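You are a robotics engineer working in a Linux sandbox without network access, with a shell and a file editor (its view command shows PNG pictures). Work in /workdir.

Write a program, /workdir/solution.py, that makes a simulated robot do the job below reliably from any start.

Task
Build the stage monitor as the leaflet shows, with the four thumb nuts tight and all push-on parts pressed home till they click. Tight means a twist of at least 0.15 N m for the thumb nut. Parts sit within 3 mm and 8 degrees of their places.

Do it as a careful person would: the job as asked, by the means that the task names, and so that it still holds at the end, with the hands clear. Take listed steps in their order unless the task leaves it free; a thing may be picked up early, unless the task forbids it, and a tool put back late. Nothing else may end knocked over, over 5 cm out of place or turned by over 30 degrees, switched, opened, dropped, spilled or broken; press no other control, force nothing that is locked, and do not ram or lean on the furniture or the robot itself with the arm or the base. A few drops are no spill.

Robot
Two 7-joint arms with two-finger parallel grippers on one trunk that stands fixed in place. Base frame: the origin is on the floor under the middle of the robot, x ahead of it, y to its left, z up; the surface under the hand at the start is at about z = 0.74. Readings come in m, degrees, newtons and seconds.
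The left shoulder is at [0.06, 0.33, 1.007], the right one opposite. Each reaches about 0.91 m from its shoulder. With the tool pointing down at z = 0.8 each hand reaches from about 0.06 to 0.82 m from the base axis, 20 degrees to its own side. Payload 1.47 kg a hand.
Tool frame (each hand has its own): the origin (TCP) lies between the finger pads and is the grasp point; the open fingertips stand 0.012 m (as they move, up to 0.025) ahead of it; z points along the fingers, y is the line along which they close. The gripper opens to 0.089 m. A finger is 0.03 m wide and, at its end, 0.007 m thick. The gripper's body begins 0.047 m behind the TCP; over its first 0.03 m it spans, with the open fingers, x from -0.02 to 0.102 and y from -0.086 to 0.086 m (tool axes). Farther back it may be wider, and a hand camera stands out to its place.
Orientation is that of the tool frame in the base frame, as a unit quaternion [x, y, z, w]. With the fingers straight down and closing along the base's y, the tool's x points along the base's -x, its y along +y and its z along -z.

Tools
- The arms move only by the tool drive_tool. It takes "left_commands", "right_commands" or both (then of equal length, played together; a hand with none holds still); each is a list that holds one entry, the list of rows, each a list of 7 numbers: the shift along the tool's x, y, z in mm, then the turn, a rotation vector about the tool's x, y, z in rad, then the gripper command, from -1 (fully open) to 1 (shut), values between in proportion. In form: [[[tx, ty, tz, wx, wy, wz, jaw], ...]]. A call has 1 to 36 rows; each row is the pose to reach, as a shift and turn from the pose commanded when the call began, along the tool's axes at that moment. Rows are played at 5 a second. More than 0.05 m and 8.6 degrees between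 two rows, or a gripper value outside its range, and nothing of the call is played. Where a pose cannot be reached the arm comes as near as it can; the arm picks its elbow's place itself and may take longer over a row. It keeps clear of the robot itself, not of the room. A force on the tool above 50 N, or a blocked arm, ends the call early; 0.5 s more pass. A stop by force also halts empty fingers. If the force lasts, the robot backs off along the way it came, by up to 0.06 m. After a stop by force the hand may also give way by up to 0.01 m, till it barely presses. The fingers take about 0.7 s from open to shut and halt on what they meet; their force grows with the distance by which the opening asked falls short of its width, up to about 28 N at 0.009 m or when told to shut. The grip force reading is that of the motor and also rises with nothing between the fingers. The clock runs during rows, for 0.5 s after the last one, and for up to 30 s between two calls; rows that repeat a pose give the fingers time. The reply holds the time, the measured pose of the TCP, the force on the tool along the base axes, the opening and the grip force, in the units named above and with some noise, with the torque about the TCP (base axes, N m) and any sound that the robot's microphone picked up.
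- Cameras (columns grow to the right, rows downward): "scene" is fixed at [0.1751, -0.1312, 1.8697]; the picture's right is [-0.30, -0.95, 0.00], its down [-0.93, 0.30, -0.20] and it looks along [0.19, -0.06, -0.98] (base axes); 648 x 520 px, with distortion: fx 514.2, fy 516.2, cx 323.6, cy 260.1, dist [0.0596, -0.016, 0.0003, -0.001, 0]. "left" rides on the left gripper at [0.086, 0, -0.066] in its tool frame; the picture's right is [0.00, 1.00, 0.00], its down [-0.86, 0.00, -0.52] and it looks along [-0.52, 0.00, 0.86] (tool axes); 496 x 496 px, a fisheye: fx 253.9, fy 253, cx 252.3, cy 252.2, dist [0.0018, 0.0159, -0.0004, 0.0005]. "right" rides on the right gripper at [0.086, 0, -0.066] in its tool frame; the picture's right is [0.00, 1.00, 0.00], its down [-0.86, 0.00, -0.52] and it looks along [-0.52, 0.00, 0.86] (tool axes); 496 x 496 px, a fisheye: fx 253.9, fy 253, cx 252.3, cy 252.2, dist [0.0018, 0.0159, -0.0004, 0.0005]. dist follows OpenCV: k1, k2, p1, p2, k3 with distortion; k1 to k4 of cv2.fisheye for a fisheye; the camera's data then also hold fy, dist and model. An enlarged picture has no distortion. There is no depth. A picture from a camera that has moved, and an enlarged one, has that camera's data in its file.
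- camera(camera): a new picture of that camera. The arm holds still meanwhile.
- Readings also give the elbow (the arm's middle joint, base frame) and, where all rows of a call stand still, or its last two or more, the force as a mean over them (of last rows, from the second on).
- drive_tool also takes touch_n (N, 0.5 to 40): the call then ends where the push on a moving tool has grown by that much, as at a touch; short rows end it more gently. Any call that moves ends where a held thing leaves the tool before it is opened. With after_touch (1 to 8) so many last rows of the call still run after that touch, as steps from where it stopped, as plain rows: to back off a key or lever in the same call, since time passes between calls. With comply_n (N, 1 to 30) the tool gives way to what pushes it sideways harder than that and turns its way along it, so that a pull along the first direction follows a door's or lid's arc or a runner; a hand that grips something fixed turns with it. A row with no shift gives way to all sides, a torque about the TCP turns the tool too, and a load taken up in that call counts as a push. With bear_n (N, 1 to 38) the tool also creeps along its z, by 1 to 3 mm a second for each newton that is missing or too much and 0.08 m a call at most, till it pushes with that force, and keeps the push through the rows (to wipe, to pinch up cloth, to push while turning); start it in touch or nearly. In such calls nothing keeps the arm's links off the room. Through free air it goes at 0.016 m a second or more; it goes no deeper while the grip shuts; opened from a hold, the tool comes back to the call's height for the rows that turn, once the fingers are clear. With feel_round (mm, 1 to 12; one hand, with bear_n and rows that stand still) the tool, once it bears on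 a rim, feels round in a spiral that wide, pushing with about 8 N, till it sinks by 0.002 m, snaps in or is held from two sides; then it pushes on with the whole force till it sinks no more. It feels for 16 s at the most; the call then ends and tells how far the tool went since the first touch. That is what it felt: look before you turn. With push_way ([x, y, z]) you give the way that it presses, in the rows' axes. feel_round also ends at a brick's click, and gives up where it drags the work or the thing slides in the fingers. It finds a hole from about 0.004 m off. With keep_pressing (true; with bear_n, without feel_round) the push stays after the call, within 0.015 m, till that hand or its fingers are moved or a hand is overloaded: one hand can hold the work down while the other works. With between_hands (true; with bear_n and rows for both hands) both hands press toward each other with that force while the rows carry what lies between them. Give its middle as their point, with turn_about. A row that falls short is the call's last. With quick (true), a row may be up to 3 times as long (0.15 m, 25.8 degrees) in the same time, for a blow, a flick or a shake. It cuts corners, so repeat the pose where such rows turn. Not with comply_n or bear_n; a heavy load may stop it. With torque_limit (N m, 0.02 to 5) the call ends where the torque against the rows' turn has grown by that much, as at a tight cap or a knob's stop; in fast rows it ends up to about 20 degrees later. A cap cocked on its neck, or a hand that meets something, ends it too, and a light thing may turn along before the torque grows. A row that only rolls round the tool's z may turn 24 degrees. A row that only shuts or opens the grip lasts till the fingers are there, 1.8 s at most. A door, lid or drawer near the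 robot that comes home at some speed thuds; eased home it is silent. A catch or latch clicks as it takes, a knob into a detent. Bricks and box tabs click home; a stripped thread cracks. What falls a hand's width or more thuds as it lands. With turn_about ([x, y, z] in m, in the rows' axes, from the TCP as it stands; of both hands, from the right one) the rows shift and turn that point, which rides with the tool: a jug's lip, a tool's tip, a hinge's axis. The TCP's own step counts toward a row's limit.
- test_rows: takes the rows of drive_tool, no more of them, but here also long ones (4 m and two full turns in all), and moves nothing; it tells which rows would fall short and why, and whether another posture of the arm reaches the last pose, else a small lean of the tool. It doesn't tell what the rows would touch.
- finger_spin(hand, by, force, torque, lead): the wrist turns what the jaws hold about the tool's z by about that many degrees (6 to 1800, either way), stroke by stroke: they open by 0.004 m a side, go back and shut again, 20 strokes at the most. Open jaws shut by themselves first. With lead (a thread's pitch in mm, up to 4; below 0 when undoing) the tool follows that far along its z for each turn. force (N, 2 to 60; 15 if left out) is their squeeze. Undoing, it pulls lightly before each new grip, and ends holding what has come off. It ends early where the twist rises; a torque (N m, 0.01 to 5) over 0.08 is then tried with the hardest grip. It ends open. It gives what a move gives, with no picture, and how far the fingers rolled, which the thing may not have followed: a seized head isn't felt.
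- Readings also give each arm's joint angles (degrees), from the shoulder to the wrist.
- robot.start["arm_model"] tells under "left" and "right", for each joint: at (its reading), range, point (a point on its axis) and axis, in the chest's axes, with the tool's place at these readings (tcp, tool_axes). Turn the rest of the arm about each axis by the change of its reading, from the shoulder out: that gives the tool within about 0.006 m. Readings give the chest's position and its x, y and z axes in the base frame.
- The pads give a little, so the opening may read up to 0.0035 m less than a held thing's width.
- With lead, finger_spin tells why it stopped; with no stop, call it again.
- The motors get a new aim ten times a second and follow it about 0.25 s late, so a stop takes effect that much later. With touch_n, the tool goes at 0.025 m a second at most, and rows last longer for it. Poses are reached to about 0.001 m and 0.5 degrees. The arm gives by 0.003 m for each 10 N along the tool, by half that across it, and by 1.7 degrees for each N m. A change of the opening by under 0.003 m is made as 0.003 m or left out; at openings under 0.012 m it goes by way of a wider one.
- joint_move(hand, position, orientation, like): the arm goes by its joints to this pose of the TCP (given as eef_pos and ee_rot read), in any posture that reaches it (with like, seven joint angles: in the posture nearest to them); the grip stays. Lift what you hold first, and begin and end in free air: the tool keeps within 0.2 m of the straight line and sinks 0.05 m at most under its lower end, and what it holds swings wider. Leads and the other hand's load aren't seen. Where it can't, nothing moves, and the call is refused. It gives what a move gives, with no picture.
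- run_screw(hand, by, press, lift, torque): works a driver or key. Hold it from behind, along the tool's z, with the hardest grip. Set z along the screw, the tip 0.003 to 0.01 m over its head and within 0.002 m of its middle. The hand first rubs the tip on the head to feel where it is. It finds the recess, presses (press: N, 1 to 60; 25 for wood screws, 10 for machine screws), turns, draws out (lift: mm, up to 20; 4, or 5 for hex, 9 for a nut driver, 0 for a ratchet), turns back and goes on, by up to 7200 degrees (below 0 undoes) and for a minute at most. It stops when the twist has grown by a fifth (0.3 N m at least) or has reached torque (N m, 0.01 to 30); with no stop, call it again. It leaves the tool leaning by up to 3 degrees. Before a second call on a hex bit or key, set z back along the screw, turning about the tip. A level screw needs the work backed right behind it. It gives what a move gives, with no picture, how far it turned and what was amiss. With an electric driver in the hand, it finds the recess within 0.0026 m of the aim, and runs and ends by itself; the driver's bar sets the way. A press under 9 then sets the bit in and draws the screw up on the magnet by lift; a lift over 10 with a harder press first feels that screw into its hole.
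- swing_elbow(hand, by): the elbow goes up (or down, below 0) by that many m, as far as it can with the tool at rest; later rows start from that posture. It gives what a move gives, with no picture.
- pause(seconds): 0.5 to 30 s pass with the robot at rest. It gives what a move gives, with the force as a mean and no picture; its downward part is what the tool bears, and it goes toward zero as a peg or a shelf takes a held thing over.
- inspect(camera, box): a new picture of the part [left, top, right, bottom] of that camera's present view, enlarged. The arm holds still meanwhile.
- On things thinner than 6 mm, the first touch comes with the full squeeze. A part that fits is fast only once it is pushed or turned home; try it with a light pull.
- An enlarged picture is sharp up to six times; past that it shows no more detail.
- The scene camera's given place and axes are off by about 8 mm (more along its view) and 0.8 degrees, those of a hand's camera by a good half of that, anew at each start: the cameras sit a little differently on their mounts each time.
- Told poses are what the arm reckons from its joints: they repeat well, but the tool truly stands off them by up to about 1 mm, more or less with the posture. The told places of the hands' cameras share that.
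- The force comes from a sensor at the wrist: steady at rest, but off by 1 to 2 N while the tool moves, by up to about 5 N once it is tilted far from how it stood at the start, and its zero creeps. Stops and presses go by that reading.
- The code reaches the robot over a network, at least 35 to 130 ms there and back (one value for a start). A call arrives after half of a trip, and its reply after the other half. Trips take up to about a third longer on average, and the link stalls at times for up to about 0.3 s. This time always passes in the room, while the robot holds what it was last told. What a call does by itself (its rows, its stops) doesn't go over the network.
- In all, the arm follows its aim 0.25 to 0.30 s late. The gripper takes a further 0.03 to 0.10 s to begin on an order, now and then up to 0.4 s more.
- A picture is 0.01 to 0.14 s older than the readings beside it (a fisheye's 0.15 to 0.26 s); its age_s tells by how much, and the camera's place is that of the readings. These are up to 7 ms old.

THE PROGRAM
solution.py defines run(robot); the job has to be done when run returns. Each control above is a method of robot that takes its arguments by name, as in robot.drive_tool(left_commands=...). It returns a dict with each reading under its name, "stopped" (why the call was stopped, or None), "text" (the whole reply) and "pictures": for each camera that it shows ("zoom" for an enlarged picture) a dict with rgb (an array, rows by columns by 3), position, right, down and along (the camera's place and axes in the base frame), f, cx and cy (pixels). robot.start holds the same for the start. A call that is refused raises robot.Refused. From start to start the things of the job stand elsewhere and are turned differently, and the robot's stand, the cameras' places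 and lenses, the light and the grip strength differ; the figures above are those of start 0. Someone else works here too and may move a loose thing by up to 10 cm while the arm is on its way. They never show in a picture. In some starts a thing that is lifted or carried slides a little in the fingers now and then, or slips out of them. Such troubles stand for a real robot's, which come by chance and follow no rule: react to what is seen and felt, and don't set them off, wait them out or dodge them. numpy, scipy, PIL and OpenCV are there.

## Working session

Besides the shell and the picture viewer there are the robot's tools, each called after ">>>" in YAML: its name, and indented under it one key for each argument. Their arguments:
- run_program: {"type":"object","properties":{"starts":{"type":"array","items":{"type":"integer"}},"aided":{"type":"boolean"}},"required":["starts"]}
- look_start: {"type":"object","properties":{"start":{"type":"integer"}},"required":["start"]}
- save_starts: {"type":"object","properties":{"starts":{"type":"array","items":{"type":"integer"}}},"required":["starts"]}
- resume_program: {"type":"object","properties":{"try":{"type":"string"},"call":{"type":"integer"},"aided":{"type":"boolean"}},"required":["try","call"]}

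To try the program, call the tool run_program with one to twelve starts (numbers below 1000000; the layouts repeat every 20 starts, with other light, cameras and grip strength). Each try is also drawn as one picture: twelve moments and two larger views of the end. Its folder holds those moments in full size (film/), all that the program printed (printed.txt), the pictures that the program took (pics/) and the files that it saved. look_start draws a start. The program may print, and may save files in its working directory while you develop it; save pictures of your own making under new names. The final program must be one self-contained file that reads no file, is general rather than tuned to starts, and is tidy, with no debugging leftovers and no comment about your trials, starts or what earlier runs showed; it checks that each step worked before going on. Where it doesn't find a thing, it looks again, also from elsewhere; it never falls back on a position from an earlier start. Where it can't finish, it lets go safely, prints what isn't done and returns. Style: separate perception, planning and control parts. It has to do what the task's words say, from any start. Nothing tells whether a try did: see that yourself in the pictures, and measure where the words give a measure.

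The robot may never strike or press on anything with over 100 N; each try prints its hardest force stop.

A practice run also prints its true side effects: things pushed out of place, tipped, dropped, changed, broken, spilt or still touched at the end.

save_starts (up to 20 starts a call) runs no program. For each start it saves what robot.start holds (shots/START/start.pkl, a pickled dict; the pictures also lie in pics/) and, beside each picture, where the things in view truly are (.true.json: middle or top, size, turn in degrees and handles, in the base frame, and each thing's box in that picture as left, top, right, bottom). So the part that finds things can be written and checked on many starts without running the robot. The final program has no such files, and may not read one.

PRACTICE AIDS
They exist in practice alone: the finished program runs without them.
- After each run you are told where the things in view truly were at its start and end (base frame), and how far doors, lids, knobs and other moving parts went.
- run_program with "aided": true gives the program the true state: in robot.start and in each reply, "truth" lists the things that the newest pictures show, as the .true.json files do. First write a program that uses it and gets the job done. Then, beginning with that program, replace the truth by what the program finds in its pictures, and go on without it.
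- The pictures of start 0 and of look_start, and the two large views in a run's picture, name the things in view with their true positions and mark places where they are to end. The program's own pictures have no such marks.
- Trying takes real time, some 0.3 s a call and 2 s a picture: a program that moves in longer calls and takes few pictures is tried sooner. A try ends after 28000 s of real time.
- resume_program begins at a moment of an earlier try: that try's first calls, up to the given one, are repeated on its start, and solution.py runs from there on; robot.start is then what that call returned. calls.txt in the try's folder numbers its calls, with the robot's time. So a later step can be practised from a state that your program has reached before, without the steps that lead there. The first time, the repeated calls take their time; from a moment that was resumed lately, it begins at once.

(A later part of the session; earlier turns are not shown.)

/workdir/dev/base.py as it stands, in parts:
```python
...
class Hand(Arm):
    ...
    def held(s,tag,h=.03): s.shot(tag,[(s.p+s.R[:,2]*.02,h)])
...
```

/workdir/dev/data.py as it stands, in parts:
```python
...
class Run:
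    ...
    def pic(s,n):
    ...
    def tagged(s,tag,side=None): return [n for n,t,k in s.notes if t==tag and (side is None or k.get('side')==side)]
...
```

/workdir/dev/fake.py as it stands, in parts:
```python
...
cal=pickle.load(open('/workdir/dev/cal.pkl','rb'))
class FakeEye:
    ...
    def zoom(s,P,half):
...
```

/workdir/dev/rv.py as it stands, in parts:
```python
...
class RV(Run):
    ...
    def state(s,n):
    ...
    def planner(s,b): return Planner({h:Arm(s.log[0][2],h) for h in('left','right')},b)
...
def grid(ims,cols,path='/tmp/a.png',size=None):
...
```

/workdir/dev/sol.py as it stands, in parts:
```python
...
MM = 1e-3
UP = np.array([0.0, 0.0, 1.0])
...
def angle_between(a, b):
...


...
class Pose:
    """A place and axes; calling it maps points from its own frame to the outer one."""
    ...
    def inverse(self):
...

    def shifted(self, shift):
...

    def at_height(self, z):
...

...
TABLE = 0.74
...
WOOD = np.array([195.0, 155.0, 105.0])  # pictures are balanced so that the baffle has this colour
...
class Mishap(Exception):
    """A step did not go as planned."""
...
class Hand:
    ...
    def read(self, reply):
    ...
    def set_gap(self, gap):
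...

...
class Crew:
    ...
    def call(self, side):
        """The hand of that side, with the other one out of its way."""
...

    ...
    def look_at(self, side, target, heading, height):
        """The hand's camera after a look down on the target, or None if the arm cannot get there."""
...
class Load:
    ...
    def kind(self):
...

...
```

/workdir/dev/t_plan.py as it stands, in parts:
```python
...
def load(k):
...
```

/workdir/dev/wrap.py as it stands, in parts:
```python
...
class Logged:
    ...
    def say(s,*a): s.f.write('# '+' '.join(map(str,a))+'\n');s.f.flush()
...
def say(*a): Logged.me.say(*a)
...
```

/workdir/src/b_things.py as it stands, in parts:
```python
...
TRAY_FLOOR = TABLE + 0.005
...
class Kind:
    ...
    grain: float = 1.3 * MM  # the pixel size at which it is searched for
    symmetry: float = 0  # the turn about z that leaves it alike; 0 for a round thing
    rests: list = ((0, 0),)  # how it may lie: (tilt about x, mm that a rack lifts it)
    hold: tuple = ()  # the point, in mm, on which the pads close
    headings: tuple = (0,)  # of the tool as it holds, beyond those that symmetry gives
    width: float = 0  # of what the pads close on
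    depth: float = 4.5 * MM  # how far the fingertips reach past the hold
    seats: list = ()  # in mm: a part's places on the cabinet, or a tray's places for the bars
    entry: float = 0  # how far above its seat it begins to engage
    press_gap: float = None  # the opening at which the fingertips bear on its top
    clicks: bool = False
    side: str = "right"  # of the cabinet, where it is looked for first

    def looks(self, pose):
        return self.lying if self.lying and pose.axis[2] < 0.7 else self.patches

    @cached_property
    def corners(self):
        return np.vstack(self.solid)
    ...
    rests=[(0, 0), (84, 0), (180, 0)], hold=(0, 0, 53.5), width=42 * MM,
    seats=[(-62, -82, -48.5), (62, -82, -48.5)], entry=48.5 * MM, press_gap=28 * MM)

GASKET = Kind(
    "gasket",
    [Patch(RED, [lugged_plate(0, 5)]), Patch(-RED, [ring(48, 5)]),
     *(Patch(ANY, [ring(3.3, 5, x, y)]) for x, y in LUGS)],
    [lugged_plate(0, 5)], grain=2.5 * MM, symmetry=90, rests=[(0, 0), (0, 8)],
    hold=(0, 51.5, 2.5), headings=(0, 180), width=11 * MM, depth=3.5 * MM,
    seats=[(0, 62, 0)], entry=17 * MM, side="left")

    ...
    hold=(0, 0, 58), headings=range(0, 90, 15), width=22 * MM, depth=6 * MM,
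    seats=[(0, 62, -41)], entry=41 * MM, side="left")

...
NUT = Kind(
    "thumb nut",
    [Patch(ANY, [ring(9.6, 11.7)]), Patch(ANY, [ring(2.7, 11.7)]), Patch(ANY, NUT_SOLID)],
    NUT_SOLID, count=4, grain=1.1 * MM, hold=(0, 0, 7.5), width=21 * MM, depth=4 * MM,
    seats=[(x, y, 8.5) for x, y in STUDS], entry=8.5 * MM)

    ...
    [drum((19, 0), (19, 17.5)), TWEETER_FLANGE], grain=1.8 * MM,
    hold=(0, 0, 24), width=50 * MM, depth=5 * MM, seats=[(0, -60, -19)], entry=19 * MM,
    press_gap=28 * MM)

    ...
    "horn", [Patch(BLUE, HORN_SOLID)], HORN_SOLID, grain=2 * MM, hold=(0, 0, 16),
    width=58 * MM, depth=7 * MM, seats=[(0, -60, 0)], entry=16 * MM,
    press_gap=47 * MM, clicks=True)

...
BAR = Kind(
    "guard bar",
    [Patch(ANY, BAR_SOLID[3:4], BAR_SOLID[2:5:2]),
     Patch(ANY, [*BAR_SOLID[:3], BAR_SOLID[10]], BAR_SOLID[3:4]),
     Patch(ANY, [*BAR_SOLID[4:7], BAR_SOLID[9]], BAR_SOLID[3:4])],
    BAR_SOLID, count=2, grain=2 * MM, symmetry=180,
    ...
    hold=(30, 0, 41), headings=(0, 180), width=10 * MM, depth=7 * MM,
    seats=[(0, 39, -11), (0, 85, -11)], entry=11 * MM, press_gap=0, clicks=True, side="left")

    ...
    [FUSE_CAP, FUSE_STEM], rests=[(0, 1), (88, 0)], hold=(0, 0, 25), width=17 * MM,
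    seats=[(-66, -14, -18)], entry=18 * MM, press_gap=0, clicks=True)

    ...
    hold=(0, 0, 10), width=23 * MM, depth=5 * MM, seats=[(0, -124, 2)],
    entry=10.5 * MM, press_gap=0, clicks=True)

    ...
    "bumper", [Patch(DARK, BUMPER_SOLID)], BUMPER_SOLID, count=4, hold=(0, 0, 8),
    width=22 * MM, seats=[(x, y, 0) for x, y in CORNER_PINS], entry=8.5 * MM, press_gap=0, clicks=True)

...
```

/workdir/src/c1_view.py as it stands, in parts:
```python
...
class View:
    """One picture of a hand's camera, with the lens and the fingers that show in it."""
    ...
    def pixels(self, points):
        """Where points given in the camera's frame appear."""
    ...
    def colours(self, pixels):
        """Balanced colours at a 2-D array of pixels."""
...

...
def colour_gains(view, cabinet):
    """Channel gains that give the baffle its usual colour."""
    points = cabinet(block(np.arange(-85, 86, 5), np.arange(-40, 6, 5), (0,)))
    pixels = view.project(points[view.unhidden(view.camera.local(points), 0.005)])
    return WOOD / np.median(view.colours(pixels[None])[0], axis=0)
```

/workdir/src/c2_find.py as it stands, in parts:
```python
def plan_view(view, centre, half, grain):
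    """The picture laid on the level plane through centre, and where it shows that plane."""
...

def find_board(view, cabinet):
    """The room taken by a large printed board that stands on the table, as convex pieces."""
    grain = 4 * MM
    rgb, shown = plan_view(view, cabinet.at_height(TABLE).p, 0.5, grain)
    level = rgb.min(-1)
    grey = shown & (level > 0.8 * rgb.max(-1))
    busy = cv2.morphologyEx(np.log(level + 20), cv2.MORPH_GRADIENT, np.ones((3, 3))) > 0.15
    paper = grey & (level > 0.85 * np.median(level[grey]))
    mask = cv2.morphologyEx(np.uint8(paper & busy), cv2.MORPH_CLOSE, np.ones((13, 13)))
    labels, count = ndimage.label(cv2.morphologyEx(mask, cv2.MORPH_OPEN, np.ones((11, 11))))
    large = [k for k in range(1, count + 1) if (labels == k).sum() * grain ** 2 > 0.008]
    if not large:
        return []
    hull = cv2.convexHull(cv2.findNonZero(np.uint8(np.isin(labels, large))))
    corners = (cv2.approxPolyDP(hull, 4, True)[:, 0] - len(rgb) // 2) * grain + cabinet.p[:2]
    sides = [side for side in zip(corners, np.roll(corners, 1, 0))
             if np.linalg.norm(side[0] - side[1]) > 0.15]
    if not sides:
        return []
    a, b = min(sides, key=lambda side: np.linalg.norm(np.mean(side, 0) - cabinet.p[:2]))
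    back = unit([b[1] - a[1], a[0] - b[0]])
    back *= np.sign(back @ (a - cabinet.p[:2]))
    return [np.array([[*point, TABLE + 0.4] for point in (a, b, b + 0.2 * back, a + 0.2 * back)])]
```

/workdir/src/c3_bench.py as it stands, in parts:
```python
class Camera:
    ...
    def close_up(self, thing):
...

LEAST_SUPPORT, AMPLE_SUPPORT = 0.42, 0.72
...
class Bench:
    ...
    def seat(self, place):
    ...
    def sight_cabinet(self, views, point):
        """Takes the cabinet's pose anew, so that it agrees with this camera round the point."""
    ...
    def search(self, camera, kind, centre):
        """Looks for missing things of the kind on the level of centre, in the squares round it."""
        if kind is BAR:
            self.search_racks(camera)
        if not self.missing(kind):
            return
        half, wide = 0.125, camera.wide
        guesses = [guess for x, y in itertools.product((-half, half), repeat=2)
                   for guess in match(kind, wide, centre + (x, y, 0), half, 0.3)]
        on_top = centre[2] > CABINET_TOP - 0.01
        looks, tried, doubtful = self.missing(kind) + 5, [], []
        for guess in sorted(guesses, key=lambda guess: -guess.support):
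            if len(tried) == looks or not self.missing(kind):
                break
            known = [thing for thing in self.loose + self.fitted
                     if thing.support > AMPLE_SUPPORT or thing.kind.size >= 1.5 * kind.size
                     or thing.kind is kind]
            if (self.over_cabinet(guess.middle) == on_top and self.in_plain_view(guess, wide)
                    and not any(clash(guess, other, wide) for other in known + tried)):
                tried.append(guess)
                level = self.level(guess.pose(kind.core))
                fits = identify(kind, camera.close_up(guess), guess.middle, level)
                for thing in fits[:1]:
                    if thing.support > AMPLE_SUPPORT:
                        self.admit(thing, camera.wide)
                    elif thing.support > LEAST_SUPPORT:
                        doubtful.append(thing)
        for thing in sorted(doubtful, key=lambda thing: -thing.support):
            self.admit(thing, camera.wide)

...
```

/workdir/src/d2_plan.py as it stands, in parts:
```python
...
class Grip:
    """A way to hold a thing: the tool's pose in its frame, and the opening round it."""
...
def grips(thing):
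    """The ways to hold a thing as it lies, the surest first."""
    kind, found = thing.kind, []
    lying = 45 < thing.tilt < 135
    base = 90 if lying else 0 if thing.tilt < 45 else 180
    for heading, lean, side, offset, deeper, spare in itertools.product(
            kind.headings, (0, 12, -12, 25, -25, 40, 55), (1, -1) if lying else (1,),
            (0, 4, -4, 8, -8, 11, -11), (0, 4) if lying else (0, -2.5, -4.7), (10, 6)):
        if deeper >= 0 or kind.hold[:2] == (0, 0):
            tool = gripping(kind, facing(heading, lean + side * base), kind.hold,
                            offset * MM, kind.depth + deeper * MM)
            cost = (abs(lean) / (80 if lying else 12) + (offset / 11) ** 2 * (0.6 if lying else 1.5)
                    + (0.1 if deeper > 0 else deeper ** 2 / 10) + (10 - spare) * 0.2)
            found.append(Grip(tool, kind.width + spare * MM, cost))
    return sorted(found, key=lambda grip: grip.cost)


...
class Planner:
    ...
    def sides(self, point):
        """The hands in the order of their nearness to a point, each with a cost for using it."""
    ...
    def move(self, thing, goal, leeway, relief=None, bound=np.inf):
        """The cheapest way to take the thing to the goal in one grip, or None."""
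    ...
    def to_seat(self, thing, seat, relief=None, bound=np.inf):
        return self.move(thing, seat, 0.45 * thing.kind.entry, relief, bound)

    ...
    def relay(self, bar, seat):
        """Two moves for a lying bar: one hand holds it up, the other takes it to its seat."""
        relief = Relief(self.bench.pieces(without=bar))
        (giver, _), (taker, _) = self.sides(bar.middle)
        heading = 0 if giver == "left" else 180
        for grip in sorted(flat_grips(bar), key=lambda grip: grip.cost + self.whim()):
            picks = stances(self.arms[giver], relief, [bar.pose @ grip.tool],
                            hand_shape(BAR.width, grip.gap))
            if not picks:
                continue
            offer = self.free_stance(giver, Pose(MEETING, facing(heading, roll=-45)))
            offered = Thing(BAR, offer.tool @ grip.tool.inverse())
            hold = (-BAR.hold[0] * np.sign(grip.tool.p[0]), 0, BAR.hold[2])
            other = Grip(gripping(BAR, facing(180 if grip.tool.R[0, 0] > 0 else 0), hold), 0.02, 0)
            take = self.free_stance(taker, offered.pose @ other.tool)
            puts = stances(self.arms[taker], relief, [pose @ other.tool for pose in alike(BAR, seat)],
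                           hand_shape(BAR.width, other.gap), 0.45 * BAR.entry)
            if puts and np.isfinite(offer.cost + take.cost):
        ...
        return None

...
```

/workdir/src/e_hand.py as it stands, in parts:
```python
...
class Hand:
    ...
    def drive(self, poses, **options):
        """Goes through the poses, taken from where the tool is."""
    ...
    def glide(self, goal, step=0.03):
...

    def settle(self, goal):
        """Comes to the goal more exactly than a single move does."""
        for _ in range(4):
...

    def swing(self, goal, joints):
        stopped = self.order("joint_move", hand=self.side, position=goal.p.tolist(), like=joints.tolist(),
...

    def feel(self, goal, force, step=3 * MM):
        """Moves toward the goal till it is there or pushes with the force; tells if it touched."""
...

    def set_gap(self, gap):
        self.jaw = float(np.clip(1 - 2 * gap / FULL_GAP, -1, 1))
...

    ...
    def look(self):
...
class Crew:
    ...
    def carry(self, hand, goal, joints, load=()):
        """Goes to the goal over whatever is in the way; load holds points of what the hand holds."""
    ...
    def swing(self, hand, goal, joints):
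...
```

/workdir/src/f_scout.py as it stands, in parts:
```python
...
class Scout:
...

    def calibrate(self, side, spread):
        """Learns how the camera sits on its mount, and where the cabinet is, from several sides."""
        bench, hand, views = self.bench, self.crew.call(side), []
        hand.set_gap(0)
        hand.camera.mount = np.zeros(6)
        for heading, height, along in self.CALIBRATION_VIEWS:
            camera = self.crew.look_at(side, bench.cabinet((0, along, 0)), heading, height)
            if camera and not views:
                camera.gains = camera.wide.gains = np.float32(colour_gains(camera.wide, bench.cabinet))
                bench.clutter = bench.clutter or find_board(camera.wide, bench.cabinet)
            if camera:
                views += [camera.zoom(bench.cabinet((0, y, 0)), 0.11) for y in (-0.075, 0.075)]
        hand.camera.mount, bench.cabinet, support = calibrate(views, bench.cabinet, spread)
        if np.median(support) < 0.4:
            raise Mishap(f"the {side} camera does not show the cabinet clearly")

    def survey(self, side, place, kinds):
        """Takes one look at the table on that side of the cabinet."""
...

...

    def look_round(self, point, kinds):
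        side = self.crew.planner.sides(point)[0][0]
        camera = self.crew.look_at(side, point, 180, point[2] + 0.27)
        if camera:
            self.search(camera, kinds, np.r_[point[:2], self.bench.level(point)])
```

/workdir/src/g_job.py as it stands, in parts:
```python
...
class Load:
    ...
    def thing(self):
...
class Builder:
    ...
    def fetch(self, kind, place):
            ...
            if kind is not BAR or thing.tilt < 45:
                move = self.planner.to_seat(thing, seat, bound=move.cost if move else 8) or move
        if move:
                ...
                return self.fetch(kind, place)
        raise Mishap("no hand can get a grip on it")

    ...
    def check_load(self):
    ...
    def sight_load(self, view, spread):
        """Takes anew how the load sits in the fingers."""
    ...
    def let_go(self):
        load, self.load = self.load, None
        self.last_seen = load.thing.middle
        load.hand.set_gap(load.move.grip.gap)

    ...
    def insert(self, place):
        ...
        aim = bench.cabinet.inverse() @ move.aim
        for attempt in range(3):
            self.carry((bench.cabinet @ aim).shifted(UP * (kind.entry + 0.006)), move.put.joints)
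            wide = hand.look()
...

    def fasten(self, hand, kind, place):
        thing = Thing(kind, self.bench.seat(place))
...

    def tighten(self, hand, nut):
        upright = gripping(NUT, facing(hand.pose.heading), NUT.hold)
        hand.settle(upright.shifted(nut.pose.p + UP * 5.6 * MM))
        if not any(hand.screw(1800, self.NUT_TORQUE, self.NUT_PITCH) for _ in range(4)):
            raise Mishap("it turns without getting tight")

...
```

View /tmp/a.png

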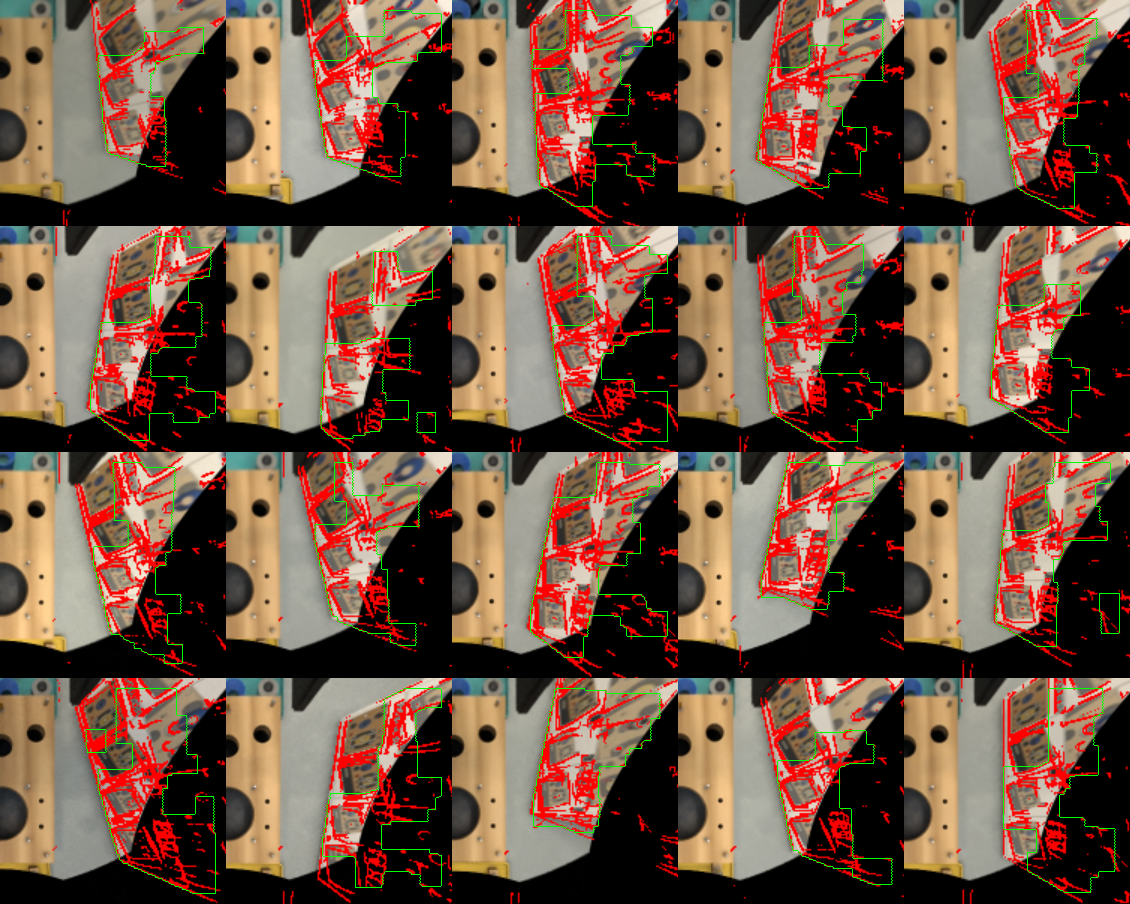

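```bash
cd /workdir && cat > dev/ed.py <<'EOF'
def sub(f,a,b):
    f='/workdir/src/'+f;s=open(f).read();assert s.count(a)==1,(f,a,s.count(a));open(f,'w').write(s.replace(a,b))
def between(f,a,b,new):
    """replace from marker a up to (not including) marker b; b=None: to the end"""
    f='/workdir/src/'+f;s=open(f).read();assert s.count(a)==1,(f,a,s.count(a));i=s.index(a);j=len(s) if b is None else s.index(b,i+1)
    open(f,'w').write(s[:i]+new+s[j:])
EOF
cd dev; python3 - <<'EOF'
from ed import *
between('c2_find.py','def find_board(',None,'''def find_leaflet(views, cabinet):
    """The room taken by the leaflet that stands behind the cabinet, known by its white margins."""
    grain, half = 4 * MM, 0.32
    centre = cabinet.at_height(TABLE).p + (0.14 + half, 0, 0)
    margins = False
    for view in views:
        rgb, shown = plan_view(view, centre, half, grain)
        level = rgb.min(-1)
        grey = shown & (level > 0.8 * rgb.max(-1)) & (level > 0.6 * WOOD.min())
        busy = cv2.morphologyEx(np.log(level + 20), cv2.MORPH_GRADIENT, np.ones((3, 3))) > 0.15
        margins |= grey & busy & (level > 1.25 * cv2.morphologyEx(level, cv2.MORPH_OPEN, np.ones((9, 9))))
    groups = ndimage.label(ndimage.binary_dilation(margins, iterations=2))[0] * margins
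    sizes = np.bincount(groups.ravel())[1:]
    if not len(sizes) or sizes.max() < 300:
        return []
    hull = cv2.convexHull(cv2.findNonZero(np.uint8(groups == sizes.argmax() + 1)))[:, 0]
    return [centre + np.c_[(hull - len(margins) // 2) * grain, np.full(len(hull), 0.4)]]


''')
between('f_scout.py','    def calibrate(self','    def survey(','''    def calibrate(self, side, spread):
        """Learns how the camera sits on its mount, and where the cabinet is, from several sides."""
        bench, hand, wides, views = self.bench, self.crew.call(side), [], []
        hand.set_gap(0)
        hand.camera.mount = np.zeros(6)
        for heading, height, along in self.CALIBRATION_VIEWS:
            if camera := self.crew.look_at(side, bench.cabinet((0, along, 0)), heading, height):
                if not wides:
                    camera.gains = camera.wide.gains = colour_gains(camera.wide, bench.cabinet)
                wides.append(camera.wide)
                views += [camera.zoom(bench.cabinet((0, y, 0)), 0.11) for y in (-0.075, 0.075)]
        hand.camera.mount, bench.cabinet, support = calibrate(views, bench.cabinet, spread)
        if np.median(support) < 0.4:
            raise Mishap(f"the {side} camera does not show the cabinet clearly")
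        bench.clutter = bench.clutter or find_leaflet(wides, bench.cabinet)

''')
sub('c1_view.py','    return WOOD / np.median(view.colours(pixels[None])[0], axis=0)','    return np.float32(view.gains * WOOD / np.median(view.colours(pixels[None])[0], axis=0))')
sub('d2_plan.py','''+ (10 - spare) * 0.2)
            found.append(Grip(tool, kind.width + spare * MM, cost))''','''+ (10 - spare) * 0.2
                    + (0.8 if side < 0 else 0))
            found.append(Grip(tool, kind.width + spare * MM, cost))''')
EOF
sed -i "s/_wrap(globals(),'find_board'.*/_wrap(globals(),'find_leaflet',lambda r,*a:say('board',[_f(p.min(0),3)+_f(p.max(0),3) for p in r]))/" probe.py
./build.sh; cat > t_board.py <<'EOF'
from fake import *
from rv import grid,RV
ims=[]
def one(V,cab):
    P=find_leaflet(V,cab);c=cab.at_height(TABLE).p+(.25,0,0)
    rgb,sh=plan_view(V[0],c,.4,.004);im=np.uint8(np.clip(rgb,0,255))[...,::-1].copy()
    for p in P: cv2.polylines(im,[np.int32((p[:,:2]-c[:2])/.004+100)],True,(0,255,0))
    ims.append(im)
for k in range(20):
    r=survey(k);m,p,R,g=cal[k]['right'];cab=Pose(p,R)
    one([View(r.pic(n),.0889,m*0,g) for n in r.tagged('calib','right')[:5]],cab)
for d in('015_start3','015_start5'):
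    r=RV(d);one([r.view(n,gains=r.state(100)['hands']['right'][1]) for n in(8,13,18,23,28)],r.bench(100).cabinet)
grid(ims,6)
EOF
python3 t_board.py
```

```text
(no output)
```

View /tmp/a.png

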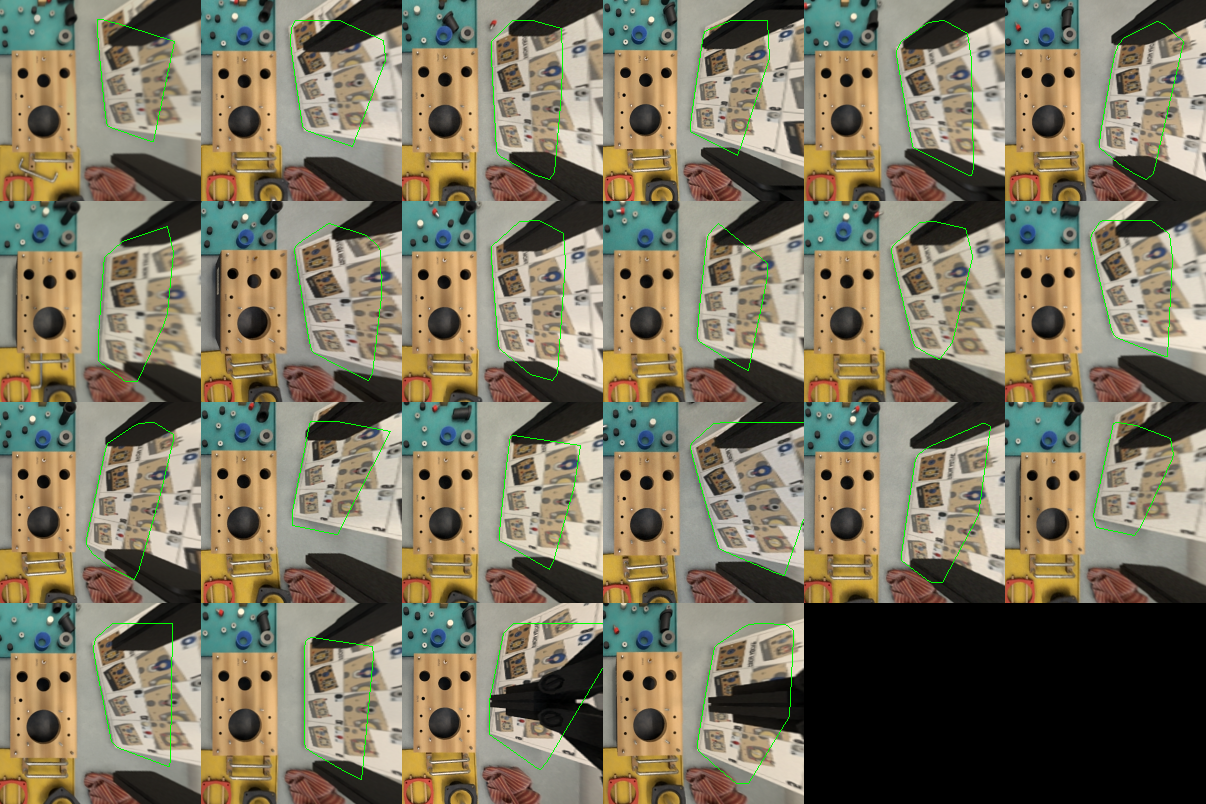

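```bash
cd /workdir/dev; python3 - <<'EOF'
from ed import *
sub('b_things.py','''    entry: float = 0  # how far above its seat it begins to engage
''','''    entry: float = 0  # how far above its seat it begins to engage
    engaged: float = 0  # below this height above its seat it has surely found its way in
''')
sub('b_things.py','entry=48.5 * MM, press_gap','entry=48.5 * MM, engaged=25 * MM,\n    press_gap')
sub('b_things.py','entry=17 * MM,','entry=17 * MM, engaged=5 * MM,')
sub('b_things.py','entry=41 * MM,','entry=41 * MM, engaged=4 * MM,')
sub('b_things.py','entry=8.5 * MM)','entry=8.5 * MM, engaged=6.9 * MM)')
sub('b_things.py','entry=19 * MM,\n    press_gap','entry=19 * MM,\n    engaged=10 * MM, press_gap')
sub('b_things.py','entry=16 * MM,\n    press_gap','entry=16 * MM, engaged=8 * MM,\n    press_gap')
sub('b_things.py','entry=11 * MM, press_gap=0, clicks','entry=11 * MM, engaged=8 * MM,\n    press_gap=0, clicks')
sub('b_things.py','entry=18 * MM, press_gap','entry=18 * MM, engaged=11 * MM, press_gap')
sub('b_things.py','entry=10.5 * MM, press_gap','entry=10.5 * MM, engaged=7 * MM, press_gap')
sub('b_things.py','entry=8.5 * MM, press_gap=0, clicks','entry=8.5 * MM, engaged=6.5 * MM,\n    press_gap=0, clicks')
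sub('d2_plan.py','0.45 * thing.kind.entry','thing.kind.engaged - 2 * MM')
sub('d2_plan.py','0.45 * BAR.entry','BAR.engaged - 2 * MM')
between('e_hand.py','    def settle(','    def swing(','')
sub('e_hand.py','''    def set_gap(''','''    def feel_round(self, force, radius):
        """Bears down and circles till the load drops into its hole."""
        self.drive([self.pose] * 3, bear_n=force, feel_round=radius / MM, push_way=(-UP @ self.pose.R).tolist())

    def set_gap(''')
between('g_job.py','        for attempt in range(3):\n            self.carry((bench','    def fasten(','''        for attempt in range(5):
            self.carry((bench.cabinet @ aim).shifted(UP * (kind.entry + 0.006)), move.put.joints)
            wide = hand.look()
            view = hand.camera.close_up(load.thing)
            bench.sight_cabinet([wide], bench.seat(place).p)
            self.sight_load(view, (3, 1, 0.7, 1.5, 4, 3))
            tool = bench.cabinet @ aim @ load.held.inverse()
            hand.glide(tool.shifted(UP * (kind.entry + 0.003)))
            hand.feel(tool.shifted(UP * (move.put.lift - 1.5 * MM)), 4, 2 * MM)
            self.check_load()
            if hand.pose.p[2] - tool.p[2] > kind.engaged and (attempt or kind is not GASKET):
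                hand.feel_round(8, 3 * MM)
                say('   round short', (hand.pose.p - tool.p) / MM)
                self.check_load()
            if hand.pose.p[2] - tool.p[2] < kind.engaged:
                say('   IN', kind.name, attempt, round((hand.pose.p - tool.p)[2] / MM, 1))
                self.let_go()
                return hand
            hand.glide(tool.shifted(UP * (kind.entry + 0.006)))
        raise Mishap("it does not go into its seat")

''')
sub('g_job.py','''        hand.settle(upright.shifted(nut.pose.p + UP * 5.6 * MM))
''','''        upright = upright.shifted(self.last_seen - NUT.middle)
        error = hand.pose.inverse() @ upright
        if np.linalg.norm(error.p) > 0.8 * MM or angle_between(error.axis, UP) > 1.5:
            hand.glide(upright, 0.01)
''')
sub('g_job.py','bound=move.cost if move else 8)','bound=move.cost if move else 8 + 3 * self.planner.daring)')
sub('g_job.py','''        raise Mishap("no hand can get a grip on it")''','''        self.bench.loose = [thing for thing in self.bench.loose if thing not in things]
        raise Mishap("no hand can get a grip on it")''')
between('f_scout.py','    def look_round(',None,'''    def look_round(self, point, kinds):
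        side = self.crew.planner.sides(point)[0][0]
        level = self.bench.level(point)
        if camera := self.crew.look_at(side, np.r_[point[:2], level], 180, level + 0.26):
            self.search(camera, kinds, np.r_[point[:2], TRAY_FLOOR])
            for kind in kinds:
                self.bench.search(camera, kind, self.bench.cabinet.p)


''')
sub('c3_bench.py','''                    elif thing.support > LEAST_SUPPORT:''','''                    elif thing.support > LEAST_SUPPORT + 0.15 * on_top:''')
sub('g_job.py','''        self.last_seen = load.thing.middle
''','''        self.last_seen = load.thing.middle
''')
EOF
./build.sh dev/probe.py
```

```text
(no output)
```

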